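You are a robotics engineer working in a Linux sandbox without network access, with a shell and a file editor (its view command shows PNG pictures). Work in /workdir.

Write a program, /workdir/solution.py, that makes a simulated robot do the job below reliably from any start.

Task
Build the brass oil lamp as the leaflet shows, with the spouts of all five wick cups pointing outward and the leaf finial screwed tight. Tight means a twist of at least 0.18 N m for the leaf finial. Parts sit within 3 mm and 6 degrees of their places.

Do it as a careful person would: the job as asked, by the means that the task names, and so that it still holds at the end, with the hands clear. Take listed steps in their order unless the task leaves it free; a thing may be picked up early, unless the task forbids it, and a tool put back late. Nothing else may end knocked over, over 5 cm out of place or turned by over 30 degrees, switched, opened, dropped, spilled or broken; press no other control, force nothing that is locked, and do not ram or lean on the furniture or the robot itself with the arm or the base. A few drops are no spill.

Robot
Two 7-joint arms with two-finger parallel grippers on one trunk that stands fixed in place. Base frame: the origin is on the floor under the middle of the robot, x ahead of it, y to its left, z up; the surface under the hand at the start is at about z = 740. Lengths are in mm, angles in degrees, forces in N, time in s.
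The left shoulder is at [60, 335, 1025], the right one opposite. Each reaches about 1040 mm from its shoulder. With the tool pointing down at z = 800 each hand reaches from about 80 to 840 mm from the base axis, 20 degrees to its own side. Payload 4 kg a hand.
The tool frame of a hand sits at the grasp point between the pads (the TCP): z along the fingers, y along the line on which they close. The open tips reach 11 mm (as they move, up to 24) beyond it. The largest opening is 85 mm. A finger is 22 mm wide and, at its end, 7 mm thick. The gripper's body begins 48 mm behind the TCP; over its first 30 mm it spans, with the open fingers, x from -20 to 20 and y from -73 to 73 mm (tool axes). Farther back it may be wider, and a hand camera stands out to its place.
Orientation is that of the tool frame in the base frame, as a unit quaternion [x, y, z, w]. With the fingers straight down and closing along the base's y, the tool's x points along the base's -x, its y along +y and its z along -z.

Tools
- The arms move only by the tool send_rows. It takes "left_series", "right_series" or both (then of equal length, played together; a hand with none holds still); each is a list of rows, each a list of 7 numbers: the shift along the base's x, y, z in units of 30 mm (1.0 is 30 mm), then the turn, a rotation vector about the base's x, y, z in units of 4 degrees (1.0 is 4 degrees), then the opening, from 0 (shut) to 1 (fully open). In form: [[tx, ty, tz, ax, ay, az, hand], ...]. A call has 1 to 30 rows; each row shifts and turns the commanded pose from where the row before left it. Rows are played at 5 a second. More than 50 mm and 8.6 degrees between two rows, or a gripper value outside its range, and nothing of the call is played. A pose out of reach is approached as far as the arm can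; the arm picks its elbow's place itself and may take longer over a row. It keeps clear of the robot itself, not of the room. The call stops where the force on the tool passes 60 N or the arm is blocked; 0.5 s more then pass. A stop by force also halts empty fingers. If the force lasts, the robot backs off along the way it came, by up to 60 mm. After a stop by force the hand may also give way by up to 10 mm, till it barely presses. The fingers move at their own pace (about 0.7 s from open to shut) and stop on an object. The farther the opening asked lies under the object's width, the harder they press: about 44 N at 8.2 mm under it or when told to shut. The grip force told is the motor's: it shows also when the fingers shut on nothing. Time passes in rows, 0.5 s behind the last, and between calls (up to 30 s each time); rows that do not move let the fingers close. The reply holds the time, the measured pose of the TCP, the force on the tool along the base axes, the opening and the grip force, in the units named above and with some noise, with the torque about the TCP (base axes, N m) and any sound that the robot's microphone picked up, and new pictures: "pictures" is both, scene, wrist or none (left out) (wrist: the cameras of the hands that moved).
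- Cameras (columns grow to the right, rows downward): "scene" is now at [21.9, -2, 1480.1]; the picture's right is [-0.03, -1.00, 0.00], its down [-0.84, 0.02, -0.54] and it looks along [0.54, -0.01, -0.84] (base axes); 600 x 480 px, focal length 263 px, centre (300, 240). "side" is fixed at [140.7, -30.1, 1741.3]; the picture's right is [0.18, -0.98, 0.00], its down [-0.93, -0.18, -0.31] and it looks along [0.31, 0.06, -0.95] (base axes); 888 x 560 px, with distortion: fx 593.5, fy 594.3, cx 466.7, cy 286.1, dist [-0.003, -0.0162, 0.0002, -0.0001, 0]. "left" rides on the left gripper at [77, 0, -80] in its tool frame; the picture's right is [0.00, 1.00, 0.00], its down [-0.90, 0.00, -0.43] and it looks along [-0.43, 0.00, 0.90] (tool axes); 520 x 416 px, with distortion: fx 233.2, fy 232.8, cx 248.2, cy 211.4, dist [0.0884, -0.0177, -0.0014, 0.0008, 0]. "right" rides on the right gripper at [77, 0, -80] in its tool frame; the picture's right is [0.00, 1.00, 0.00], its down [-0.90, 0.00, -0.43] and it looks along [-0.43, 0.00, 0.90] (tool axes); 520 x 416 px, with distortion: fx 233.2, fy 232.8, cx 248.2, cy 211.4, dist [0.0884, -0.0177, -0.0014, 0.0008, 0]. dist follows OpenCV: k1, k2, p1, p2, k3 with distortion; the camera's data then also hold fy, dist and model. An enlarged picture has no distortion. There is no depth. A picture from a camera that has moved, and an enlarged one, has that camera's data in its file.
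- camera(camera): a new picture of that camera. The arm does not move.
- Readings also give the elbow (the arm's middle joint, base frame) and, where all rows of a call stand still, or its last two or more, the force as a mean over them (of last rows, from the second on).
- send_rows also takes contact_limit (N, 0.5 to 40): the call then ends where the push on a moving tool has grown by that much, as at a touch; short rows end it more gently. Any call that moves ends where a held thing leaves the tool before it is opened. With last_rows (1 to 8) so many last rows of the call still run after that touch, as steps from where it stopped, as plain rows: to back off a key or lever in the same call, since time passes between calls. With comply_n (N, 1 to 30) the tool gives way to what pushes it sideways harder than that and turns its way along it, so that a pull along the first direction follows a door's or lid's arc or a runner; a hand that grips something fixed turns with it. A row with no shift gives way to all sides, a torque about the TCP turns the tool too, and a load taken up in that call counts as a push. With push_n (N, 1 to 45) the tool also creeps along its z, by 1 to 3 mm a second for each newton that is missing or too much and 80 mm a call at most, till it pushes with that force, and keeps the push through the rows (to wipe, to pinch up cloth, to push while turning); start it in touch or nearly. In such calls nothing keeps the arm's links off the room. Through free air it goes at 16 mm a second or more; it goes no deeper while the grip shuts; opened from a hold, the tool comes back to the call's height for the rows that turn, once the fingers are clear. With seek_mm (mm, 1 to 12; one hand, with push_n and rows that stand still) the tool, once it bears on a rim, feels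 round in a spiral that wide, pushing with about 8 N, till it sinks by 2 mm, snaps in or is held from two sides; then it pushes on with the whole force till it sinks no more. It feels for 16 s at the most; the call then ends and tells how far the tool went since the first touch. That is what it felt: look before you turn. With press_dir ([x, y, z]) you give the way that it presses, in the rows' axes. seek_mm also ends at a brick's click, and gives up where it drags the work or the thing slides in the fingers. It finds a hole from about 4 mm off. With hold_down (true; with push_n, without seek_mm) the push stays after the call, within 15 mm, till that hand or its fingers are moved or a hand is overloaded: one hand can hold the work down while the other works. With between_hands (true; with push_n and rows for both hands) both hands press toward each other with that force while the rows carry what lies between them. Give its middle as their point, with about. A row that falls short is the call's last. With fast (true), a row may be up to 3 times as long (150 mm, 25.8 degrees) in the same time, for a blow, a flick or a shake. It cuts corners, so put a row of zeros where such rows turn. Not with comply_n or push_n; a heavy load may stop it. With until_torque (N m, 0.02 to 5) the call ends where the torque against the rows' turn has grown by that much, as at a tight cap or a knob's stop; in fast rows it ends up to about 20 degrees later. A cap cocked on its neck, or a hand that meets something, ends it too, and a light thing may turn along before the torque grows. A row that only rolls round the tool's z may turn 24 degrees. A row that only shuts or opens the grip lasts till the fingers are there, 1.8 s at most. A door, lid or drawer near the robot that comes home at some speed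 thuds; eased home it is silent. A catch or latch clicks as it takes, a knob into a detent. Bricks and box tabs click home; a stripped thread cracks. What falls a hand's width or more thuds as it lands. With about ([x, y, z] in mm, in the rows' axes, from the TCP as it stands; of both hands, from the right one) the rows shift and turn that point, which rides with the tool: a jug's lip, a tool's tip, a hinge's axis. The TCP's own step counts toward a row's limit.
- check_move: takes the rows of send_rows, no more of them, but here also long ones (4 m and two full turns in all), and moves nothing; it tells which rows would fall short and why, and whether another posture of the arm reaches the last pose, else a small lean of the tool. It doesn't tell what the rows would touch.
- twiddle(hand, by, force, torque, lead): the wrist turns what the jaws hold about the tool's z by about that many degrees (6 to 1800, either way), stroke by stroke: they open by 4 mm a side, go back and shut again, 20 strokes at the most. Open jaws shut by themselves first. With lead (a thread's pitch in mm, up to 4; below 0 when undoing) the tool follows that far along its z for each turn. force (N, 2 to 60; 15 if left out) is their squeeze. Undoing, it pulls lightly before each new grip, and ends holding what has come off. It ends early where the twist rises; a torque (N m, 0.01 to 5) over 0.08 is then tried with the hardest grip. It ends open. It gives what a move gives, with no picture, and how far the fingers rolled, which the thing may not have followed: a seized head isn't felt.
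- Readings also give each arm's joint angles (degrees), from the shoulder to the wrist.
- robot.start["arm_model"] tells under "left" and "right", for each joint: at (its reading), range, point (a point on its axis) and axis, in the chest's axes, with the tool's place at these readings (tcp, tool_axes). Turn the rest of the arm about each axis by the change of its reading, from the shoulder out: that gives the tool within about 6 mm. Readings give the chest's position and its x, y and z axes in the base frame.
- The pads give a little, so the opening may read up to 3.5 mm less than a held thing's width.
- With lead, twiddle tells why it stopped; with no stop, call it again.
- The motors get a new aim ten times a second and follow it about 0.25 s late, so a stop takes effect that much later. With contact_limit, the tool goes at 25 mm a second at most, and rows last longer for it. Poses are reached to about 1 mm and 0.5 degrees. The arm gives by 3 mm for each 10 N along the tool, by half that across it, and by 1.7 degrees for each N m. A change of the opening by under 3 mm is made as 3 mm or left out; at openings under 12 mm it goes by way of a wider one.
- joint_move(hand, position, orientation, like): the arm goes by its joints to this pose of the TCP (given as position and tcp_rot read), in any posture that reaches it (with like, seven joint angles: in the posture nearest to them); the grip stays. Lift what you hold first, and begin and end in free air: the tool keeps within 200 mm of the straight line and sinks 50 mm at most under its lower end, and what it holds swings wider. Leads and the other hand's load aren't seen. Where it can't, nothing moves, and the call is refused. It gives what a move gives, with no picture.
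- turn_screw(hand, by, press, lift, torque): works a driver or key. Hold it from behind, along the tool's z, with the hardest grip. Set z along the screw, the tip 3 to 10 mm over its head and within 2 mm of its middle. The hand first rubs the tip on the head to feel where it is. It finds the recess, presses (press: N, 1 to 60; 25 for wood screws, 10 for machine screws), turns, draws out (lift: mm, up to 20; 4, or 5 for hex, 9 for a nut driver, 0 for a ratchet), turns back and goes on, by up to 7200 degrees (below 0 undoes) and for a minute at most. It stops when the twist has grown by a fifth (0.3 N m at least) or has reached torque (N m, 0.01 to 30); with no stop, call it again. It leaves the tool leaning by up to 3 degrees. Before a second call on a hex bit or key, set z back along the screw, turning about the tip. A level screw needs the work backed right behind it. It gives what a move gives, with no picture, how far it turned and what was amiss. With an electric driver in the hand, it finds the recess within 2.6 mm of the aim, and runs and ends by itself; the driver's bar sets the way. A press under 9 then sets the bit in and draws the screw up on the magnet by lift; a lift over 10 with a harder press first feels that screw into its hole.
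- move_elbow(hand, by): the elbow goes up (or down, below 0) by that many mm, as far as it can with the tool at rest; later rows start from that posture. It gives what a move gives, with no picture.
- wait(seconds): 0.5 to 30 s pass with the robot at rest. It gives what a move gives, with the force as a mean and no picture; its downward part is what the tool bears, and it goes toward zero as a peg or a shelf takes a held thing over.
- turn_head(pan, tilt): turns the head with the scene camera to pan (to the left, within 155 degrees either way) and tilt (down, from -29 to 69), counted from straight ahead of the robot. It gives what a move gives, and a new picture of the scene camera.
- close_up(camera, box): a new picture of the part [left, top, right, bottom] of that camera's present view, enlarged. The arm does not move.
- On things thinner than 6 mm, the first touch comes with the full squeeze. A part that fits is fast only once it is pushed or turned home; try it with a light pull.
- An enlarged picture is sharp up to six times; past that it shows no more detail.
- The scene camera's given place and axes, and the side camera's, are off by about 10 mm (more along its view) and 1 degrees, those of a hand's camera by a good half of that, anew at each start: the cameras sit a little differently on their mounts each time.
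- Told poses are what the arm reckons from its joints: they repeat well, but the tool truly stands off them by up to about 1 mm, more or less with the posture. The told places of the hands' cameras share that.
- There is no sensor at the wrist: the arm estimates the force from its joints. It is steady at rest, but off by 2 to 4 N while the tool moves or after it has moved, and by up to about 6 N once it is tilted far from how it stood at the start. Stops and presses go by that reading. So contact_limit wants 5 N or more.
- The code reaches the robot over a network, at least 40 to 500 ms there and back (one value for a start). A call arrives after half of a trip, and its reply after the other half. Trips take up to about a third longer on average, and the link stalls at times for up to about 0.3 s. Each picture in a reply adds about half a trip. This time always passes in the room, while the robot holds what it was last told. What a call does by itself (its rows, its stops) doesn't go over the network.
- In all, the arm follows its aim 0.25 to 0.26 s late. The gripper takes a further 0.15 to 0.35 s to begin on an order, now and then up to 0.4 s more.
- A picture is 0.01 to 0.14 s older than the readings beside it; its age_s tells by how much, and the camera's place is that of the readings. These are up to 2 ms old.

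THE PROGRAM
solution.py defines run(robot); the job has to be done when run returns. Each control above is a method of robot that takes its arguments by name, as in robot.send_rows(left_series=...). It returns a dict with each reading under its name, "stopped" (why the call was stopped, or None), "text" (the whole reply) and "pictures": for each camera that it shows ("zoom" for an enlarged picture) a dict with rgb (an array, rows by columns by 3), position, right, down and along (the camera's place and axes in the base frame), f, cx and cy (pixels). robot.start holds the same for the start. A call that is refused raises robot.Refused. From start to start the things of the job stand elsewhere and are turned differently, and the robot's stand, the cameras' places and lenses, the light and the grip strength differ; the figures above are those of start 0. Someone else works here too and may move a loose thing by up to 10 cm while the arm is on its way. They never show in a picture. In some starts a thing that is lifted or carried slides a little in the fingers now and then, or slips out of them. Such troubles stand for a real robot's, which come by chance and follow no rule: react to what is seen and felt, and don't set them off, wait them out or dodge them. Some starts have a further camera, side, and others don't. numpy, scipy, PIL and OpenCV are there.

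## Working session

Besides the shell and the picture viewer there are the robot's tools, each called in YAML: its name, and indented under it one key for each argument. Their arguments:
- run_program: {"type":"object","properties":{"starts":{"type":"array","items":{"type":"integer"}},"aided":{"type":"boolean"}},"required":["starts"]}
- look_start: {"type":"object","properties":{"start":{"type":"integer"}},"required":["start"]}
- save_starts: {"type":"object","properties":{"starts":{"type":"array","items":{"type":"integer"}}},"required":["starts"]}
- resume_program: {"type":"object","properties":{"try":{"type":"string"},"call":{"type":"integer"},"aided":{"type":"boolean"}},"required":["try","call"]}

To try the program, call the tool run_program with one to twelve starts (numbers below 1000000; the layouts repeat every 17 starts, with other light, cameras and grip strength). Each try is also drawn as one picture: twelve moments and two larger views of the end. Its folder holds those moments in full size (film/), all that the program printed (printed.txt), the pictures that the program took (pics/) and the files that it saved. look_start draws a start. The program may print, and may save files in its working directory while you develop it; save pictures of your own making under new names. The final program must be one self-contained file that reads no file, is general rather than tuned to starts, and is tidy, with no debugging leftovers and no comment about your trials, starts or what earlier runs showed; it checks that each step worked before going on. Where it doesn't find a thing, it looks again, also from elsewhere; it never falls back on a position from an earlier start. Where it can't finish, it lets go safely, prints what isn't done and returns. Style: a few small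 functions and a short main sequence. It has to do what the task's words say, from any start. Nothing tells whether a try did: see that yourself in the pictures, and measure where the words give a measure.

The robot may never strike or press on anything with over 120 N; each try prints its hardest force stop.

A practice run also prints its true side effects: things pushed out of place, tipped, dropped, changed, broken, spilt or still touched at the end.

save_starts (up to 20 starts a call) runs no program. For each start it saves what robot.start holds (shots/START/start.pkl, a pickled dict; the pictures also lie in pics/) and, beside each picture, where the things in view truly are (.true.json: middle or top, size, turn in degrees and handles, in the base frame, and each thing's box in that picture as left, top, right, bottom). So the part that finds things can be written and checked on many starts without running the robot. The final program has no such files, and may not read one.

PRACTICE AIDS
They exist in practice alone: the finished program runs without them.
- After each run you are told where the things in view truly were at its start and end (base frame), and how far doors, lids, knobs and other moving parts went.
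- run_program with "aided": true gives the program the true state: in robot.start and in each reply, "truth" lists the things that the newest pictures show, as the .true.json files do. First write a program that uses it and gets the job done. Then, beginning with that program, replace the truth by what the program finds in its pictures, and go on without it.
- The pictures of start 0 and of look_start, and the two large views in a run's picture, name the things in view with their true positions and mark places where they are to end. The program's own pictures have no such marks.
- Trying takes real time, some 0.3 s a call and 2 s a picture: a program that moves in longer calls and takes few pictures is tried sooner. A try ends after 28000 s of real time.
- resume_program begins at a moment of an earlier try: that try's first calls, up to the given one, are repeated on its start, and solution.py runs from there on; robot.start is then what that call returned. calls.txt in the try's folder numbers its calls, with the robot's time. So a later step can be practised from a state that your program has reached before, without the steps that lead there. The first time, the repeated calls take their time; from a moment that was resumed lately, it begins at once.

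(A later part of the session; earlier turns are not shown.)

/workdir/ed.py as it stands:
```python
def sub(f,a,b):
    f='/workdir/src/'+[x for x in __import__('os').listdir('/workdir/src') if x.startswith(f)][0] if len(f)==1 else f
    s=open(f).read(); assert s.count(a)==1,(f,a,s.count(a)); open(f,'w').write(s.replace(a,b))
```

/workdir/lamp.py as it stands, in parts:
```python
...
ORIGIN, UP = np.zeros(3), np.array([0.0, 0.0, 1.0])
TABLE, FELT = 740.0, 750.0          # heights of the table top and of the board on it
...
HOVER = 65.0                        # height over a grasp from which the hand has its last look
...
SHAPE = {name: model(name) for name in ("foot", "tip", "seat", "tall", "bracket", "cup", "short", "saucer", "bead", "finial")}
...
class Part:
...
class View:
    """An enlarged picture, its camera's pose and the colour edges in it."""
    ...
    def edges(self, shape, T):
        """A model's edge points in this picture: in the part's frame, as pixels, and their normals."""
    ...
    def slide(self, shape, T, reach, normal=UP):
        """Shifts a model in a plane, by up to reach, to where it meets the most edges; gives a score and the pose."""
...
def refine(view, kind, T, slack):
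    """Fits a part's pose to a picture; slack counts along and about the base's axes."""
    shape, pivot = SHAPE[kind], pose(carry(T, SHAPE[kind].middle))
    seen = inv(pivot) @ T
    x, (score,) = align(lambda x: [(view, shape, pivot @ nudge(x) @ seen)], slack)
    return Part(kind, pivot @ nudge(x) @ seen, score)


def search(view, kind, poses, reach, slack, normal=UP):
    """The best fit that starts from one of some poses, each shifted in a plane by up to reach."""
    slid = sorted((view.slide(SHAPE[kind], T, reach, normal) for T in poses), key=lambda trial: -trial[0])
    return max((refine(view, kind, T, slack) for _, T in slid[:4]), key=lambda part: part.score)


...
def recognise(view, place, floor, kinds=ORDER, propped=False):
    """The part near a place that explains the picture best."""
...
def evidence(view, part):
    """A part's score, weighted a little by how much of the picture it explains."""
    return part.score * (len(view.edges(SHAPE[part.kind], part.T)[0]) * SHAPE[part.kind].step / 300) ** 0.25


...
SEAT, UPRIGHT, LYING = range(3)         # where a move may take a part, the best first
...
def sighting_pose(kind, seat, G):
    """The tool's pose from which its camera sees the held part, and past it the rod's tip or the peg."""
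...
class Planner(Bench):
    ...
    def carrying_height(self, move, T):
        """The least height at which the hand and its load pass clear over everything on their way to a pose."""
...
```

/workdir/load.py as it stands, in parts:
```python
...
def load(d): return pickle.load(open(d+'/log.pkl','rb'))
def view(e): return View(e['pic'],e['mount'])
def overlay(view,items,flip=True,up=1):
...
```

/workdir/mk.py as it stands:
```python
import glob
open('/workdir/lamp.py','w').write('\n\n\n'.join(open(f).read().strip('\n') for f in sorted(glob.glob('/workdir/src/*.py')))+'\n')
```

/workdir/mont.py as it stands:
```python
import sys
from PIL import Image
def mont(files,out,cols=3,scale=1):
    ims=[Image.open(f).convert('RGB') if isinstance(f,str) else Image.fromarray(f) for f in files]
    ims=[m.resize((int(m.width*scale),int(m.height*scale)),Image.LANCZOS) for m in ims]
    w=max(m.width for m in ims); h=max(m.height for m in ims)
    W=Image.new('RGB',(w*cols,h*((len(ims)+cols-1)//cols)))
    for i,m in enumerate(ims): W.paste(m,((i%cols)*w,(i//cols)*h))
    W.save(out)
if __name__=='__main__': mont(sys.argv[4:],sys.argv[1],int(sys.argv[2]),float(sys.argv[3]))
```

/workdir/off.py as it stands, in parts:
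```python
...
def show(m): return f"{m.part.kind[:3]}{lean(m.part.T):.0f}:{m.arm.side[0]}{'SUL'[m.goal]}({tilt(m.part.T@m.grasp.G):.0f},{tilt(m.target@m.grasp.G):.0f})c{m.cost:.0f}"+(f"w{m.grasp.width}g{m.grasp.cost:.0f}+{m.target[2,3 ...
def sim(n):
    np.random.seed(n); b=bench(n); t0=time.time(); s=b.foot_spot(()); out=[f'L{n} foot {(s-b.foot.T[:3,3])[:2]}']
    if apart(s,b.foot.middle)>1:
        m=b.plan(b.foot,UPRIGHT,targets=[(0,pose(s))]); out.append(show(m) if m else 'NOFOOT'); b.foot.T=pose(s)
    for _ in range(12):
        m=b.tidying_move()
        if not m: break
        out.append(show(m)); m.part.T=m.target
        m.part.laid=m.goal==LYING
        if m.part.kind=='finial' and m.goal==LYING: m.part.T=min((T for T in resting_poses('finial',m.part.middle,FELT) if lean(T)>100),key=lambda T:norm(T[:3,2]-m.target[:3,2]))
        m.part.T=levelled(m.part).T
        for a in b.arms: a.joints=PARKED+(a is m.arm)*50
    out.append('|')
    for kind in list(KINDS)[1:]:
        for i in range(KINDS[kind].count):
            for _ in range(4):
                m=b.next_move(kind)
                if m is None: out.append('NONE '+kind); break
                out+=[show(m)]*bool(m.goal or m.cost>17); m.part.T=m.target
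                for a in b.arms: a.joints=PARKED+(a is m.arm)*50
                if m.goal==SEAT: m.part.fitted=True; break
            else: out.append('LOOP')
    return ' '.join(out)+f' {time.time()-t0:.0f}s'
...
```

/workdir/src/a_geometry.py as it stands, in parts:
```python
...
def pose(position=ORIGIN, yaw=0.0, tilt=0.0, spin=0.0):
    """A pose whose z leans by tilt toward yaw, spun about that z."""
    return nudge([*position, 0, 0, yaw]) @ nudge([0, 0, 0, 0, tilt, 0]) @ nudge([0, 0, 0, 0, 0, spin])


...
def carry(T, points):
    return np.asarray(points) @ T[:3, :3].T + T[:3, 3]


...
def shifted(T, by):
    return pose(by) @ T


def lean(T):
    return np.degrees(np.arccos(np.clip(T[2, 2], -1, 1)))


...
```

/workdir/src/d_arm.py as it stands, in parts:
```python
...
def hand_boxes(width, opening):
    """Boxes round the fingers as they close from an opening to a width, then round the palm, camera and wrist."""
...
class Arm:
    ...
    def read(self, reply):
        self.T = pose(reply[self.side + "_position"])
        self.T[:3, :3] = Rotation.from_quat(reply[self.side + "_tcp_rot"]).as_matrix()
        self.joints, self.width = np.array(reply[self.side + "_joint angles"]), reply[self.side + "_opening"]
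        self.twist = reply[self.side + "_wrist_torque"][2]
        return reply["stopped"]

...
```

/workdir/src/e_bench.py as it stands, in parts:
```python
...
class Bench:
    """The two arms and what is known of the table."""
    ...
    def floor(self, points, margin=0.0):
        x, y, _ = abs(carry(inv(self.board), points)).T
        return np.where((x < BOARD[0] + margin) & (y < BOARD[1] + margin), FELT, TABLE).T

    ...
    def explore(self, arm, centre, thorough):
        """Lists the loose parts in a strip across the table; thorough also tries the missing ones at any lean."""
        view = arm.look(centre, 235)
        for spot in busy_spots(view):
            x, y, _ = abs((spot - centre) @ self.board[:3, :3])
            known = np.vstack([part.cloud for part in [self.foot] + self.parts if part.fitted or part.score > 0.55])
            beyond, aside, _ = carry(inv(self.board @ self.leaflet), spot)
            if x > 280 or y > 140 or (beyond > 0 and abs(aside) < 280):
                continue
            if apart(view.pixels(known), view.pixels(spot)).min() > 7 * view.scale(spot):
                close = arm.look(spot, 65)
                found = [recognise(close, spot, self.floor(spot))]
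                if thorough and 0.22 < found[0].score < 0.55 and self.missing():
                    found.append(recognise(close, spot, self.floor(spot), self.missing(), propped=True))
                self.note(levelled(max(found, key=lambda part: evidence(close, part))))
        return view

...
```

```bash
cd /workdir; python3 - <<'E'
from ed import sub
sub('e','''            known = np.vstack([part.cloud for part in [self.foot] + self.parts if part.fitted or part.score > 0.55])
            beyond, aside, _ = carry(inv(self.board @ self.leaflet), spot)
            if x > 280 or y > 140 or (beyond > 0 and abs(aside) < 280):
                continue
''','''            beyond, aside, _ = carry(inv(self.board @ self.leaflet), spot)
            if x > 280 or y > 140 or (beyond > 0 and abs(aside) < 280):
                continue
            known = np.vstack([part.cloud for part in [self.foot] + self.parts if part.fitted or part.score > 0.55])
''')
s=open('off.py').read()
s=s.replace('''def sim(n):''','''def height(b,m):
    a=m.arm; T=shifted(m.part.T@m.grasp.G,HOVER*UP); a.T=T; t=time.time()
    over=sighting_pose(m.part.kind,m.target,m.grasp.G) if m.goal==SEAT else shifted(m.target@m.grasp.G,HOVER*UP)
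    h=b.carrying_height(m,over); return f"{m.part.kind[:3]}{'SUL'[m.goal]}+{h-T[2,3]:.0f}({time.time()-t:.1f})"
def sim(n):''')
s=s.replace("out.append(show(m)); m.part.T=m.target","out.append(height(b,m) if os.environ.get('H') else show(m)); m.part.T=m.target")
s=s.replace("out+=[show(m)]*bool(m.goal or m.cost>17);","out+=[height(b,m)] if os.environ.get('H') else [show(m)]*bool(m.goal or m.cost>17);")
open('off.py','w').write(s)
E
python3 mk.py; H=1 python3 off.py 0 4 7 9 14 16; python3 - <<'E'
from load import *
for d in ['023_start65','023_start54','023_start57','023_start60']:
    L=load('runs/'+d)['log']; out=[]
    for e in L[:6]:
        v=View(e['pic']); F=pose([*(e['point'][:2]),FELT])
        s=search(v,'foot',[shifted(F,l*UP) for l in range(-18,19,9)],50,(10,10,10,2,2,.01))
        out.append(f"{e['fits'][0][2]:.2f}->{s.score:.2f} z{s.T[2,3]:.0f}")
    print(d,out)
E
```

```text
{'foot': 16920, 'tall': 21520, 'bracket': 5278, 'cup': 26420, 'short': 19944, 'saucer': 8832, 'bead': 20208, 'finial': 20492} 5.44439959526062
L0 foot [30. 60.] foo0:lU(-0,-0)c2 beaU+0(0.0) cupU+25(0.0) cupU+0(0.0) finL+0(0.0) finU+25(0.0) shoL+25(0.0) shoU+25(0.0) | talS+125(0.1) braS+191(0.1) cupS+0(0.0) cupS+0(0.0) cupS+0(0.0) cupS+100(0.0) cupS+0(0.0) shoS+50(0.0) sauS+50(0.0) beaS+0(0.0) finS+25(0.0) 24s
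L4 foot [0. 0.] shoU+0(0.0) cupU+25(0.1) finL+25(0.0) finU+125(0.1) talL+175(0.1) talU+25(0.0) | talS+125(0.2) braS+191(0.1) cupS+150(0.0) cupS+175(0.0) cupS+0(0.0) cupS+0(0.0) cupS+100(0.0) shoS+75(0.0) sauS+50(0.0) beaS+50(0.0) finS+75(0.0) 24s
L7 foot [0. 0.] talU+100(0.0) finL+0(0.0) finU+125(0.0) | talS+150(0.1) braS+191(0.1) cupS+0(0.0) cupS+0(0.0) cupS+0(0.0) cupS+0(0.0) cupS+100(0.0) shoS+75(0.0) sauS+150(0.1) beaS+0(0.0) finS+25(0.0) 12s
L9 foot [ 70. -90.] foo0:lU(-0,-0)c3 beaU+0(0.0) shoL+0(0.0) shoU+50(0.1) talU+25(0.1) finU+25(0.0) | talS+75(0.0) braS+191(0.2) cupS+100(0.1) cupS+150(0.1) cupS+0(0.0) cupS+25(0.0) cupU+0(0.0) cupS+0(0.0) shoS+100(0.0) sauS+25(0.0) beaS+0(0.0) finS+0(0.0) 32s
L14 foot [0. 0.] cupU+0(0.0) finL+25(0.0) finU+25(0.0) | talS+100(0.0) braS+191(0.2) cupS+0(0.0) cupS+150(0.1) cupS+0(0.0) cupS+175(0.1) cupS+100(0.0) shoS+75(0.0) sauS+125(0.0) beaS+75(0.0) finS+0(0.0) 21s
L16 foot [0. 0.] beaU+0(0.0) cupU+25(0.1) shoL+0(0.0) shoU+25(0.0) finL+0(0.0) finU+50(0.0) | talS+50(0.0) braS+191(0.1) cupS+175(0.1) cupS+0(0.0) cupS+0(0.0) cupS+0(0.0) cupU+0(0.0) cupS+0(0.0) shoS+175(0.1) sauS+25(0.0) beaS+50(0.0) finS+0(0.0) 20s
023_start65 ['0.74->0.74 z738', '0.87->0.91 z733', '0.24->0.26 z736', '0.78->0.78 z738', '0.87->0.91 z733', '0.26->0.26 z748']
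023_start54 ['0.67->0.77 z756', '0.92->0.92 z759', '0.80->0.80 z755', '0.79->0.79 z750', '0.83->0.83 z749', '0.77->0.77 z750']
023_start57 ['0.76->0.76 z742', '0.83->0.83 z740', '0.73->0.73 z740', '0.71->0.71 z751', '0.82->0.82 z755', '0.79->0.79 z752']
023_start60 ['0.81->0.81 z749', '0.85->0.85 z753', '0.81->0.81 z750', '0.73->0.73 z753', '0.77->0.77 z754', '0.82->0.82 z755']
```

```bash
cd /workdir; python3 - <<'E'
from load import *
np.set_printoptions(precision=1,suppress=True)
e=load('runs/023_start65')['log'][2]
v=View(e['pic']); F=pose([*(e['point'][:2]),FELT]); ims=[overlay(v,[(SHAPE['foot'],F)])]
for l in range(-27,28,9):
    s,T=v.slide(SHAPE['foot'],shifted(F,l*UP),50); s2,T2=v.slide(SHAPE['foot'],T,20); r=refine(v,'foot',T,(10,10,10,2,2,.01)); r2=refine(v,'foot',T2,(10,10,10,2,2,.01))
    print(l,round(s,2),T[:3,3],r.T[:3,3],round(r.score,2),'|',round(s2,2),T2[:3,3],round(r2.score,2))
    if l in(-18,0): ims.append(overlay(v,[(SHAPE['foot'],T)]))
mont(ims,'pics/ov.png',3)
E
```

```text
-27 0.77 [549.9  78.  723. ] [549.4  90.6 730.9] 0.42 | 0.85 [549.5 100.1 723. ] 0.29
-18 0.73 [549.8  81.8 732. ] [549.4  87.3 736.5] 0.26 | 0.86 [549.4 106.  732. ] 0.31
-9 0.79 [549.6  88.  741. ] [549.3  95.5 747.7] 0.25 | 0.92 [549.2 111.9 741. ] 0.56
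0 0.77 [549.3  98.7 750. ] [548.9 101.8 753.1] 0.24 | 1.1 [549.  115.7 750. ] 0.56
9 0.75 [549.1 107.  759. ] [549.  108.1 758.6] 0.26 | 0.95 [548.8 123.7 759. ] 0.53
18 0.68 [548.6 133.5 768. ] [548.5 120.  755.7] 0.52 | 0.67 [555.9 127.6 768. ] 0.28
27 0.65 [547.2 143.1 777. ] [548.8 124.8 759.4] 0.36 | 0.61 [548.7 121.4 777. ] 0.25
```

View /workdir/pics/ov.png

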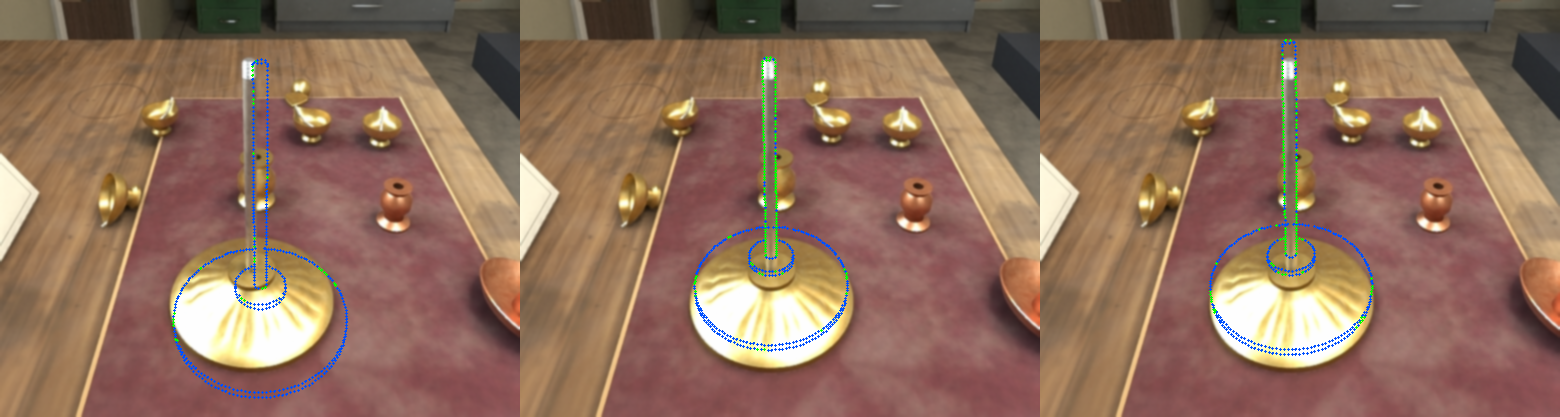

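```bash
cd /workdir; python3 - <<'E'
from ed import sub
sub('c','''        middle = carry(T, shape.middle)
        _, at, normals = self.edges(shape, T)
        if len(at) < 15:
            return 0.0, T
''','''        points, at, normals = self.edges(shape, T)
        if len(at) < 15:
            return 0.0, T
        middle = carry(T, points.mean(0))
''')
E
python3 mk.py; python3 - <<'E'
from load import *
np.set_printoptions(precision=1,suppress=True)
sl=(10,10,10,2,2,.01)
for d in ['023_start65','023_start54','023_start57','023_start60','023_start55','023_start59']:
    L=load('runs/'+d)['log']; out=[]
    for e in L[:6]:
        v=View(e['pic']); F=pose([*(e['point'][:2]),FELT])
        s=search(v,'foot',[shifted(F,l*UP) for l in range(-18,19,9)],50,sl)
        s2=search(v,'foot',[shifted(s.T,l*v.camera[:3,2]) for l in range(-12,13,6)],12,sl,v.camera[:3,2])
        out.append(f"{e['fits'][0][2]:.2f}>{s.score:.2f}>{s2.score:.2f} z{s2.T[2,3]:.0f}")
    print(d,out)
E
```

```text
023_start65 ['0.74>0.74>0.74 z738', '0.87>0.91>0.91 z733', '0.24>0.43>0.64 z741', '0.78>0.78>0.78 z738', '0.87>0.91>0.91 z733', '0.26>0.30>0.79 z742']
023_start54 ['0.67>0.77>0.77 z756', '0.92>0.92>0.92 z759', '0.80>0.80>0.80 z755', '0.79>0.79>0.79 z750', '0.83>0.83>0.83 z749', '0.77>0.77>0.77 z750']
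023_start57 ['0.76>0.76>0.76 z742', '0.83>0.83>0.83 z740', '0.73>0.73>0.72 z740', '0.71>0.71>0.71 z751', '0.82>0.82>0.82 z755', '0.79>0.79>0.79 z752']
023_start60 ['0.81>0.81>0.81 z749', '0.85>0.84>0.85 z753', '0.81>0.81>0.81 z750', '0.73>0.73>0.73 z753', '0.77>0.77>0.77 z754', '0.82>0.82>0.82 z755']
023_start55 ['0.70>0.70>0.70 z755', '0.87>0.87>0.87 z759', '0.72>0.72>0.72 z753', '0.76>0.76>0.77 z751', '0.84>0.84>0.84 z749', '0.69>0.84>0.84 z753']
023_start59 ['0.78>0.78>0.78 z755', '0.75>0.75>0.75 z756', '0.72>0.72>0.72 z754', '0.77>0.77>0.77 z747', '0.61>0.76>0.75 z749', '0.80>0.80>0.80 z749']
```

```bash
cd /workdir; python3 - <<'E'
from load import *
np.set_printoptions(precision=1,suppress=True)
sl=(10,10,10,2,2,.01); rs=np.random.RandomState(0)
for d in ['023_start65','023_start54','023_start57','023_start60','023_start55','023_start59']:
    L=load('runs/'+d)['log']; out=[]
    for e in L[:6]:
        v=View(e['pic']); o=[]
        for k in range(3):
            F=pose([*(e['point'][:2]+rs.uniform(-22,22,2)*(k>0)),FELT]); ax=v.camera[:3,2]
            T=v.slide(SHAPE['foot'],F,50)[1]
            s2=search(v,'foot',[shifted(T,l*ax) for l in range(-30,31,6)],30,sl,ax); o.append(s2.score)
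        out.append(f"{e['fits'][0][2]:.2f}>{min(o):.2f}")
    print(d,out)
E
```

```text
023_start65 ['0.74>0.74', '0.87>0.91', '0.24>0.79', '0.78>0.78', '0.87>0.91', '0.26>0.79']
023_start54 ['0.67>0.77', '0.92>0.92', '0.80>0.80', '0.79>0.79', '0.83>0.83', '0.77>0.77']
023_start57 ['0.76>0.76', '0.83>0.83', '0.73>0.73', '0.71>0.71', '0.82>0.82', '0.79>0.79']
023_start60 ['0.81>0.81', '0.85>0.84', '0.81>0.81', '0.73>0.73', '0.77>0.77', '0.82>0.82']
023_start55 ['0.70>0.70', '0.87>0.87', '0.72>0.72', '0.76>0.77', '0.84>0.84', '0.69>0.83']
023_start59 ['0.78>0.78', '0.75>0.75', '0.72>0.72', '0.77>0.77', '0.61>0.75', '0.80>0.80']
```

```bash
cd /workdir; python3 - <<'E'
from ed import sub
sub('e','''            poses = [shifted(self.foot.T, lift * UP) for lift in range(-18, 19, 9)]
            seen = search(view, "foot", poses, 50, (10, 10, 10, 2, 2, 0.01))
            if seen.score > 0.45:''','''            rough, ahead = view.slide(shape, self.foot.T, 50)[1], view.camera[:3, 2]
            poses = [shifted(rough, depth * ahead) for depth in range(-30, 31, 6)]
            seen = search(view, "foot", poses, 30, (10, 10, 10, 2, 2, 0.01), ahead)
            if seen.score > 0.5:''')
E
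python3 mk.py; cat > t7.py <<'E'
"""replay survey recognitions: old best vs new"""
import os; os.environ['OMP_NUM_THREADS']=os.environ['OPENBLAS_NUM_THREADS']='1'
from load import *
import sys,multiprocessing as mp
def job(d):
    L=load(d)['log']; st=pickle.load(open(sorted(glob.glob(d+'/state*.pkl'))[0],'rb')); b=Bench.__new__(Bench); b.board=st['board']; out=[]
    for i,e in enumerate(L[:40]):
        if e['radius']!=65: continue
        v=view(e); v.fingers=e['T'],hand_boxes(max(e['width']-3,4.5),e['width'])[:6]
        old=max((Part(*f) for f in e['fits'][:8]),key=lambda p:evidence(v,p)); new=recognise(v,e['point'],b.floor(e['point']))
        if max(old.score,new.score)>.4 and(old.kind!=new.kind or abs(old.score-new.score)>.04): out.append(f"{i}:{old.kind}{lean(old.T):.0f}/{old.score:.2f}>{new.kind}{lean(new.T):.0f}/{new.score:.2f}")
    return d,out
if __name__=='__main__':
    for o in mp.Pool(2).imap(job,sorted(glob.glob('runs/023_start[56][04-9]'))[:7]): print(*o,flush=True)
E
time python3 t7.py
```

```text
runs/023_start54 []
runs/023_start55 []
runs/023_start56 ['15:cup63/0.63>cup64/0.68']
runs/023_start57 []
runs/023_start58 []
runs/023_start59 ['30:bead91/0.43>bead89/0.38']
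runs/023_start60 []
real	3m55.711s
user	5m27.651s
sys	0m0.779s
```

```bash
cd /workdir; cat > sm.sh <<'E'
#!/bin/bash
# summary of anomalies of runs: sm.sh 024
for d in runs/$1*; do echo "== $d"; grep "^#" $d/full.txt | awk '{printf "%s %s %s| ", $3,$4,$5}'; echo; grep -v "^#\|roll\|^cal\|^survey\|stop z-aim [45]\.\|^end" $d/full.txt | awk '/False|stop|Looking|Stopped|Error|stays|screwed/ {print; next} /^ (hand|loc|insp|tip|seat|lamp)\[/ {for(i=1;i<=NF;i++) if($i ~ /^0\.[0-9][0-9]$/){ if($i<0.53) print; break}}' | cut -c1-120; done
E
chmod +x sm.sh
```

```text
(no output)
```

run_program:
  starts: [59,61,62,63,64,65,66,67]
  aided: true

```text
start 59: the program ran to its end; ended at 751 s after 351 calls; force stops 0; side effects: none; picture: runs/024_start59/film.png
truly, at the start (base frame, mm): oil lamp foot middle [699.0, 18.0, 847.0], turned -161.0 degrees; tall baluster middle [706.0, 194.0, 775.0], turned -74.0 degrees; five-armed bracket middle [617.0, 393.0, 760.0], turned 73.0 degrees; short baluster middle [559.0, 245.0, 770.0], turned 165.0 degrees; copper drip saucer middle [434.0, -103.0, 763.0], turned 102.0 degrees; fluted bead middle [405.0, 288.0, 758.0], turned -165.0 degrees; spouted wick cup middle [513.0, -31.0, 765.0], turned -86.0 degrees; spouted wick cup middle [380.0, 137.0, 753.0], turned -62.0 degrees; spouted wick cup middle [524.0, -238.0, 765.0], turned 107.0 degrees; spouted wick cup middle [584.0, -99.0, 765.0], turned -23.0 degrees; spouted wick cup middle [474.0, 336.0, 765.0], turned 70.0 degrees; leaf finial middle [700.0, -191.0, 759.0], turned 3.0 degrees; red felt board middle [564.0, 98.0, 745.0], turned -86.0 degrees
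truly, at the end (base frame, mm): oil lamp foot middle [653.0, 40.0, 847.0], turned -161.0 degrees; tall baluster middle [653.0, 39.0, 805.0], turned -83.0 degrees; five-armed bracket middle [654.0, 34.0, 840.0], turned 7.0 degrees; short baluster middle [559.0, 245.0, 770.0], turned 165.0 degrees; copper drip saucer middle [434.0, -103.0, 763.0], turned 102.0 degrees; fluted bead middle [405.0, 288.0, 758.0], turned -165.0 degrees; spouted wick cup middle [685.0, 98.0, 850.0], turned 151.0 degrees; spouted wick cup middle [662.0, -27.0, 850.0], turned 8.0 degrees; spouted wick cup middle [607.0, 88.0, 850.0], turned -138.0 degrees; spouted wick cup middle [593.0, 11.0, 850.0], turned -64.0 degrees; spouted wick cup middle [448.0, 177.0, 765.0], turned 89.0 degrees; leaf finial middle [456.0, 60.0, 778.0], turned 68.0 degrees; red felt board middle [564.0, 98.0, 745.0], turned -86.0 degrees; leaflet middle [908.0, 74.0, 873.0], turned -88.0 degrees
ir/dbg.py", line 16, in g
    r=f(*a,**k)
  File "/workdir/lamp.py", line 1361, in take_stock
    self.survey(on_lamp + (list(self.check_cups()) if self.fitted("bracket") else []))
                           ~~~~^^^^^^^^^^^^^^^^^^^
RuntimeError: generator raised StopIteration

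end t 750.7 real 1408

start 61: the program ran to its end; ended at 1351 s after 610 calls; force stops 0; side effects: none; picture: runs/024_start61/film.png
truly, at the start (base frame, mm): oil lamp foot middle [532.0, 116.0, 847.0], turned -107.0 degrees; tall baluster middle [652.0, 87.0, 775.0], turned 57.0 degrees; five-armed bracket middle [611.0, 374.0, 760.0], turned 178.0 degrees; short baluster middle [384.0, 556.0, 753.0], turned 10.0 degrees; copper drip saucer middle [590.0, -28.0, 763.0], turned -90.0 degrees; fluted bead middle [519.0, 509.0, 758.0], turned 64.0 degrees; spouted wick cup middle [684.0, -98.0, 755.0], turned 143.0 degrees; spouted wick cup middle [338.0, 268.0, 753.0], turned -120.0 degrees; spouted wick cup middle [370.0, -102.0, 765.0], turned 166.0 degrees; spouted wick cup middle [617.0, -258.0, 755.0], turned 99.0 degrees; spouted wick cup middle [372.0, 97.0, 765.0], turned -75.0 degrees; leaf finial middle [509.0, -244.0, 753.0], turned -176.0 degrees; red felt board middle [516.0, 133.0, 745.0], turned -90.0 degrees
truly, at the end (base frame, mm): oil lamp foot middle [531.0, 116.0, 847.0], turned -107.0 degrees; tall baluster middle [532.0, 116.0, 805.0], turned 87.0 degrees; five-armed bracket middle [530.0, 110.0, 840.0], turned -19.0 degrees; short baluster middle [531.0, 116.0, 870.0], turned 37.0 degrees; copper drip saucer middle [532.0, 116.0, 903.0], turned -165.0 degrees; fluted bead middle [532.0, 116.0, 924.0], turned 68.0 degrees; spouted wick cup middle [511.0, 179.0, 850.0], turned -163.0 degrees; spouted wick cup middle [585.0, 76.0, 850.0], turned 54.0 degrees; spouted wick cup middle [510.0, 52.0, 850.0], turned -20.0 degrees; spouted wick cup middle [586.0, 154.0, 850.0], turned 123.0 degrees; spouted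 wick cup middle [465.0, 116.0, 850.0], turned -89.0 degrees; leaf finial middle [531.0, 116.0, 960.0], turned -84.0 degrees; red felt board middle [516.0, 133.0, 745.0], turned -90.0 degrees; leaflet middle [817.0, 176.0, 873.0], turned -90.0 degrees
and): the force
  roll 180 z981.1 tw-0.29 j7 -126 stopped in row 3 (left hand): the torque grew
  roll 8 z981.1 tw0.29 j7 -120 
  tighten 0.35
 screwed True 0.3 j[  24.    31.1   -0.8   76.5    0.7   72.2 -119.5]
 insp[137] True 0.73 d[ 0.1 -0.  -0.8] l0.4 
The lamp is built.
end t 1350.5 real 2401

start 62: the program ran to its end; ended at 1512 s after 678 calls; force stops 0; side effects: none; picture: runs/024_start62/film.png
truly, at the start (base frame, mm): oil lamp foot middle [286.0, 179.0, 847.0], turned 22.0 degrees; tall baluster middle [607.0, 67.0, 756.0], turned -84.0 degrees; five-armed bracket middle [539.0, 484.0, 760.0], turned 106.0 degrees; short baluster middle [461.0, 350.0, 770.0], turned -49.0 degrees; copper drip saucer middle [459.0, 182.0, 763.0], turned 24.0 degrees; fluted bead middle [349.0, 446.0, 758.0], turned -74.0 degrees; spouted wick cup middle [514.0, -26.0, 765.0], turned 96.0 degrees; spouted wick cup middle [564.0, -171.0, 760.0], turned -105.0 degrees; spouted wick cup middle [223.0, 52.0, 757.0], turned 156.0 degrees; spouted wick cup middle [436.0, 18.0, 765.0], turned -115.0 degrees; spouted wick cup middle [271.0, 308.0, 765.0], turned -80.0 degrees; leaf finial middle [364.0, -104.0, 759.0], turned 33.0 degrees; red felt board middle [407.0, 169.0, 745.0], turned -91.0 degrees
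truly, at the end (base frame, mm): oil lamp foot middle [336.0, 98.0, 847.0], turned 23.0 degrees; tall baluster middle [336.0, 98.0, 805.0], turned -112.0 degrees; five-armed bracket middle [333.0, 92.0, 840.0], turned -36.0 degrees; short baluster middle [336.0, 97.0, 870.0], turned -38.0 degrees; copper drip saucer middle [335.0, 98.0, 903.0], turned 23.0 degrees; fluted bead middle [336.0, 98.0, 924.0], turned -31.0 degrees; spouted wick cup middle [272.0, 118.0, 850.0], turned -106.0 degrees; spouted wick cup middle [399.0, 118.0, 850.0], turned 109.0 degrees; spouted wick cup middle [376.0, 43.0, 850.0], turned 36.0 degrees; spouted wick cup middle [297.0, 43.0, 850.0], turned -37.0 degrees; spouted wick cup middle [336.0, 164.0, 850.0], turned 180.0 degrees; leaf finial middle [336.0, 98.0, 960.0], turned 82.0 degrees; red felt board middle [407.0, 169.0, 745.0], turned -91.0 degrees

  tighten 0.03
  roll 180 z981.6 tw-0.16 j7 -130 stopped in row 3 (left hand): the torque grew
  roll 8 z981.6 tw0.37 j7 -124 
  tighten 0.30
 screwed True 0.1 j[  39.6   11.7   -1.6  105.9    1.7   62.9 -123.2]
 insp[173] True 0.74 d[ 0.7 -0.8 -0.1] l0.9 
The lamp is built.
end t 1512.2 real 2616

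start 63: the program ran to its end; ended at 1235 s after 520 calls; force stops 0; side effects: none; picture: runs/024_start63/film.png
truly, at the start (base frame, mm): oil lamp foot middle [487.0, 53.0, 847.0], turned 99.0 degrees; tall baluster middle [328.0, 154.0, 775.0], turned -11.0 degrees; five-armed bracket middle [523.0, 237.0, 760.0], turned 111.0 degrees; short baluster middle [587.0, 104.0, 770.0], turned -14.0 degrees; copper drip saucer middle [582.0, -91.0, 763.0], turned 174.0 degrees; fluted bead middle [503.0, 377.0, 758.0], turned -95.0 degrees; spouted wick cup middle [291.0, -81.0, 755.0], turned -73.0 degrees; spouted wick cup middle [354.0, -258.0, 765.0], turned 134.0 degrees; spouted wick cup middle [429.0, -316.0, 765.0], turned -5.0 degrees; spouted wick cup middle [553.0, -233.0, 765.0], turned -138.0 degrees; spouted wick cup middle [348.0, 350.0, 765.0], turned 139.0 degrees; leaf finial middle [423.0, -56.0, 759.0], turned -32.0 degrees; red felt board middle [451.0, 69.0, 745.0], turned -87.0 degrees; leaflet middle [816.0, 68.0, 873.0], turned -97.0 degrees
truly, at the end (base frame, mm): oil lamp foot middle [488.0, 54.0, 847.0], turned -51.0 degrees; tall baluster middle [488.0, 53.0, 805.0], turned -160.0 degrees; five-armed bracket middle [484.0, 49.0, 840.0], turned -42.0 degrees; short baluster middle [488.0, 53.0, 870.0], turned -102.0 degrees; copper drip saucer middle [488.0, 53.0, 903.0], turned -96.0 degrees; fluted bead middle [487.0, 54.0, 924.0], turned -156.0 degrees; spouted wick cup middle [444.0, 3.0, 850.0], turned -42.0 degrees; spouted wick cup middle [426.0, 80.0, 850.0], turned -115.0 degrees; spouted wick cup middle [523.0, -4.0, 850.0], turned 32.0 degrees; spouted wick cup middle [553.0, 68.0, 850.0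], turned 103.0 degrees; spouted wick cup middle [494.0, 120.0, 850.0], turned 175.0 degrees; leaf finial middle [488.0, 54.0, 960.0], turned 114.0 degrees; red felt board middle [451.0, 69.0, 745.0], turned -87.0 degrees; leaflet middle [816.0, 68.0, 873.0], turned -97.0 degrees
27 j7 -124 
  tighten 0.24
  roll 180 z978.4 tw0.13 j7 11 stopped in row 23 (left hand): the torque gre
  roll 8 z978.4 tw0.39 j7 17 
  tighten 0.37
 screwed True -1.8 j[ 10.5  35.  -38.3  78.2  21.2  73.2  18.1]
 insp[127] True 0.71 d[ 0.7 -0.2  0.2] l0.8 
The lamp is built.
end t 1234.9 real 2512

start 64: the program ran to its end; ended at 1440 s after 597 calls; force stops 0; side effects: none; picture: runs/024_start64/film.png
truly, at the start (base frame, mm): oil lamp foot middle [518.0, 66.0, 847.0], turned 79.0 degrees; tall baluster middle [524.0, 231.0, 775.0], turned 83.0 degrees; five-armed bracket middle [555.0, 374.0, 760.0], turned -31.0 degrees; short baluster middle [602.0, 229.0, 770.0], turned -178.0 degrees; copper drip saucer middle [547.0, -74.0, 763.0], turned -70.0 degrees; fluted bead middle [290.0, 159.0, 748.0], turned -35.0 degrees; spouted wick cup middle [432.0, -331.0, 757.0], turned 82.0 degrees; spouted wick cup middle [349.0, -129.0, 765.0], turned -65.0 degrees; spouted wick cup middle [620.0, -153.0, 755.0], turned -169.0 degrees; spouted wick cup middle [322.0, -223.0, 765.0], turned 130.0 degrees; spouted wick cup middle [355.0, 453.0, 765.0], turned -138.0 degrees; leaf finial middle [626.0, -248.0, 748.0], turned 160.0 degrees; red felt board middle [455.0, 75.0, 745.0], turned -90.0 degrees; leaflet middle [805.0, 32.0, 873.0], turned -76.0 degrees
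truly, at the end (base frame, mm): oil lamp foot middle [517.0, 67.0, 847.0], turned 79.0 degrees; tall baluster middle [517.0, 68.0, 805.0], turned 144.0 degrees; five-armed bracket middle [513.0, 63.0, 840.0], turned -42.0 degrees; short baluster middle [518.0, 67.0, 870.0], turned -178.0 degrees; copper drip saucer middle [518.0, 68.0, 903.0], turned 156.0 degrees; fluted bead middle [517.0, 68.0, 924.0], turned 113.0 degrees; spouted wick cup middle [583.0, 81.0, 850.0], turned 101.0 degrees; spouted wick cup middle [472.0, 18.0, 850.0], turned -41.0 degrees; spouted wick cup middle [551.0, 10.0, 850.0], turned 31.0 degrees; spouted wick cup middle [456.0, 94.0, 850.0], turned -113.0 degrees; spouted wick cup middle [525.0, 134.0, 850.0], turned 173.0 degrees; leaf finial middle [518.0, 67.0, 960.0], turned 167.0 degrees; red felt board middle [455.0, 76.0, 745.0], turned -90.0 degrees; leaflet middle [805.0, 32.0, 873.0], turned -76.0 degrees
5 (right hand): the forc
  roll 180 z981.9 tw-0.13 j7 133 stopped in row 4 (right hand): the torque gre
  roll 8 z981.9 tw0.62 j7 127 
  tighten 0.28
 screwed True 0.7 j[ 42.2  44.4   3.2  51.7  -2.1  84.  126.4]
 insp[193] True 0.74 d[-1.   1.   0.8] l0.9 
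The lamp is built.
end t 1439.6 real 2598

start 65: the program ran to its end; ended at 1107 s after 491 calls; force stops 0; side effects: none; picture: runs/024_start65/film.png
truly, at the start (base frame, mm): oil lamp foot middle [551.0, 124.0, 847.0], turned -87.0 degrees; tall baluster middle [548.0, 10.0, 775.0], turned 100.0 degrees; five-armed bracket middle [458.0, 568.0, 758.0], turned -128.0 degrees; short baluster middle [427.0, 40.0, 770.0], turned 146.0 degrees; copper drip saucer middle [347.0, 137.0, 760.0], turned 150.0 degrees; fluted bead middle [378.0, 249.0, 758.0], turned 104.0 degrees; spouted wick cup middle [656.0, -122.0, 765.0], turned -22.0 degrees; spouted wick cup middle [490.0, -105.0, 765.0], turned 37.0 degrees; spouted wick cup middle [411.0, -97.0, 765.0], turned -13.0 degrees; spouted wick cup middle [676.0, 13.0, 753.0], turned 136.0 degrees; spouted wick cup middle [392.0, 367.0, 765.0], turned 33.0 degrees; leaf finial middle [497.0, -198.0, 753.0], turned 164.0 degrees; red felt board middle [507.0, 174.0, 745.0], turned -90.0 degrees; leaflet middle [852.0, 201.0, 873.0], turned -89.0 degrees
truly, at the end (base frame, mm): oil lamp foot middle [552.0, 124.0, 847.0], turned -87.0 degrees; tall baluster middle [553.0, 124.0, 805.0], turned 98.0 degrees; five-armed bracket middle [549.0, 128.0, 840.0], turned -143.0 degrees; short baluster middle [552.0, 124.0, 870.0], turned 162.0 degrees; copper drip saucer middle [552.0, 123.0, 903.0], turned -112.0 degrees; fluted bead middle [553.0, 123.0, 924.0], turned 113.0 degrees; spouted wick cup middle [513.0, 177.0, 850.0], turned -145.0 degrees; spouted wick cup middle [591.0, 178.0, 850.0], turned 145.0 degrees; spouted wick cup middle [490.0, 101.0, 850.0], turned -71.0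 degrees; spouted wick cup middle [555.0, 57.0, 850.0], turned 1.0 degrees; spouted wick cup middle [617.0, 104.0, 850.0], turned 74.0 degrees; leaf finial middle [552.0, 124.0, 960.0], turned 92.0 degrees; red felt board middle [507.0, 174.0, 745.0], turned -90.0 degrees; leaflet middle [852.0, 201.0, 873.0], turned -89.0 degrees

  tighten 0.02
  roll 180 z980.8 tw-0.09 j7 -120 stopped in row 4 (left hand): the torque grew
  roll 8 z980.8 tw0.54 j7 -114 
  tighten 0.46
 screwed True -1.2 j[  22.2   33.3   -1.    72.6    0.9   74.  -113.6]
 insp[96] True 0.78 d[ 0.9 -0.1 -0.3] l0.5 
The lamp is built.
end t 1107.0 real 2251

start 66: the program ran to its end; ended at 1429 s after 573 calls; force stops 0; side effects: none; picture: runs/024_start66/film.png
truly, at the start (base frame, mm): oil lamp foot middle [507.0, -4.0, 847.0], turned -142.0 degrees; tall baluster middle [440.0, 142.0, 775.0], turned -144.0 degrees; five-armed bracket middle [489.0, 340.0, 760.0], turned 21.0 degrees; short baluster middle [215.0, 48.0, 753.0], turned 68.0 degrees; copper drip saucer middle [527.0, -169.0, 763.0], turned 12.0 degrees; fluted bead middle [534.0, 176.0, 758.0], turned 64.0 degrees; spouted wick cup middle [245.0, -237.0, 755.0], turned -37.0 degrees; spouted wick cup middle [419.0, -151.0, 765.0], turned 174.0 degrees; spouted wick cup middle [229.0, -160.0, 753.0], turned -91.0 degrees; spouted wick cup middle [416.0, -370.0, 765.0], turned 7.0 degrees; spouted wick cup middle [307.0, 336.0, 765.0], turned 14.0 degrees; leaf finial middle [524.0, -331.0, 759.0], turned 116.0 degrees; leaflet middle [766.0, 89.0, 873.0], turned -88.0 degrees; red felt board middle [411.0, 1.0, 745.0], turned -90.0 degrees
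truly, at the end (base frame, mm): oil lamp foot middle [507.0, -3.0, 847.0], turned -143.0 degrees; tall baluster middle [506.0, -2.0, 805.0], turned -144.0 degrees; five-armed bracket middle [501.0, -2.0, 840.0], turned -104.0 degrees; short baluster middle [507.0, -3.0, 870.0], turned 113.0 degrees; copper drip saucer middle [507.0, -2.0, 903.0], turned -153.0 degrees; fluted bead middle [507.0, -3.0, 924.0], turned 65.0 degrees; spouted wick cup middle [550.0, -55.0, 850.0], turned 39.0 degrees; spouted wick cup middle [471.0, -60.0, 850.0], turned -33.0 degrees; spouted wick cup middle [569.0, 21.0, 850.0], turned 112.0 degrees; spouted wick cup middle [441.0, 13.0, 850.0], turned -102.0 degrees; spouted wick cup middle [502.0, 63.0, 850.0], turned -175.0 degrees; leaf finial middle [507.0, -3.0, 960.0], turned 79.0 degrees; red felt board middle [411.0, 1.0, 745.0], turned -90.0 degrees; leaflet middle [766.0, 89.0, 873.0], turned -88.0 degrees

  tighten 0.03
  roll 180 z982.6 tw-0.17 j7 -121 stopped in row 4 (left hand): the torque grew
  roll 8 z982.6 tw0.57 j7 -115 
  tighten 0.32
 screwed True 0.9 j[  37.4   36.3    1.8   67.    -1.4   76.4 -113.9]
 insp[126] True 0.72 d[-0.5  0.4 -0.4] l0.8 
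The lamp is built.
end t 1428.8 real 2540

start 67: the program ran to its end; ended at 1339 s after 602 calls; force stops 0; side effects: none; picture: runs/024_start67/film.png
truly, at the start (base frame, mm): oil lamp foot middle [406.0, 205.0, 847.0], turned 8.0 degrees; tall baluster middle [588.0, 148.0, 775.0], turned 46.0 degrees; five-armed bracket middle [584.0, 367.0, 760.0], turned -93.0 degrees; short baluster middle [268.0, -59.0, 753.0], turned -95.0 degrees; copper drip saucer middle [464.0, -50.0, 763.0], turned -22.0 degrees; fluted bead middle [523.0, 244.0, 758.0], turned 101.0 degrees; spouted wick cup middle [593.0, 231.0, 765.0], turned -4.0 degrees; spouted wick cup middle [635.0, 51.0, 760.0], turned -104.0 degrees; spouted wick cup middle [425.0, -195.0, 765.0], turned -89.0 degrees; spouted wick cup middle [607.0, -215.0, 765.0], turned 71.0 degrees; spouted wick cup middle [325.0, 372.0, 765.0], turned 42.0 degrees; leaf finial middle [364.0, -249.0, 759.0], turned 122.0 degrees; red felt board middle [459.0, 94.0, 745.0], turned -89.0 degrees
truly, at the end (base frame, mm): oil lamp foot middle [406.0, 205.0, 847.0], turned 6.0 degrees; tall baluster middle [407.0, 205.0, 805.0], turned 67.0 degrees; five-armed bracket middle [400.0, 206.0, 840.0], turned -101.0 degrees; short baluster middle [405.0, 205.0, 870.0], turned -70.0 degrees; copper drip saucer middle [406.0, 205.0, 903.0], turned -39.0 degrees; fluted bead middle [406.0, 205.0, 924.0], turned -39.0 degrees; spouted wick cup middle [466.0, 234.0, 850.0], turned 118.0 degrees; spouted wick cup middle [397.0, 272.0, 850.0], turned -173.0 degrees; spouted wick cup middle [452.0, 156.0, 850.0], turned 44.0 degrees; spouted wick cup middle [340.0, 217.0, 850.0], turned -99.0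 degrees; spouted wick cup middle [373.0, 147.0, 850.0], turned -29.0 degrees; leaf finial middle [406.0, 205.0, 960.0], turned 102.0 degrees; red felt board middle [459.0, 94.0, 745.0], turned -89.0 degrees; leaflet middle [778.0, 172.0, 873.0], turned -89.0 degrees
hand): the force
  roll 180 z982.3 tw-0.3 j7 -127 stopped in row 5 (left hand): the torque grew
  roll 8 z982.3 tw0.51 j7 -121 
  tighten 0.48
 screwed True 0.2 j[  20.6   12.1    1.2  105.3   -0.2   62.6 -119.6]
 insp[141] True 0.74 d[-0.1  0.1 -0.2] l1.3 
The lamp is built.
end t 1338.8 real 2494
```

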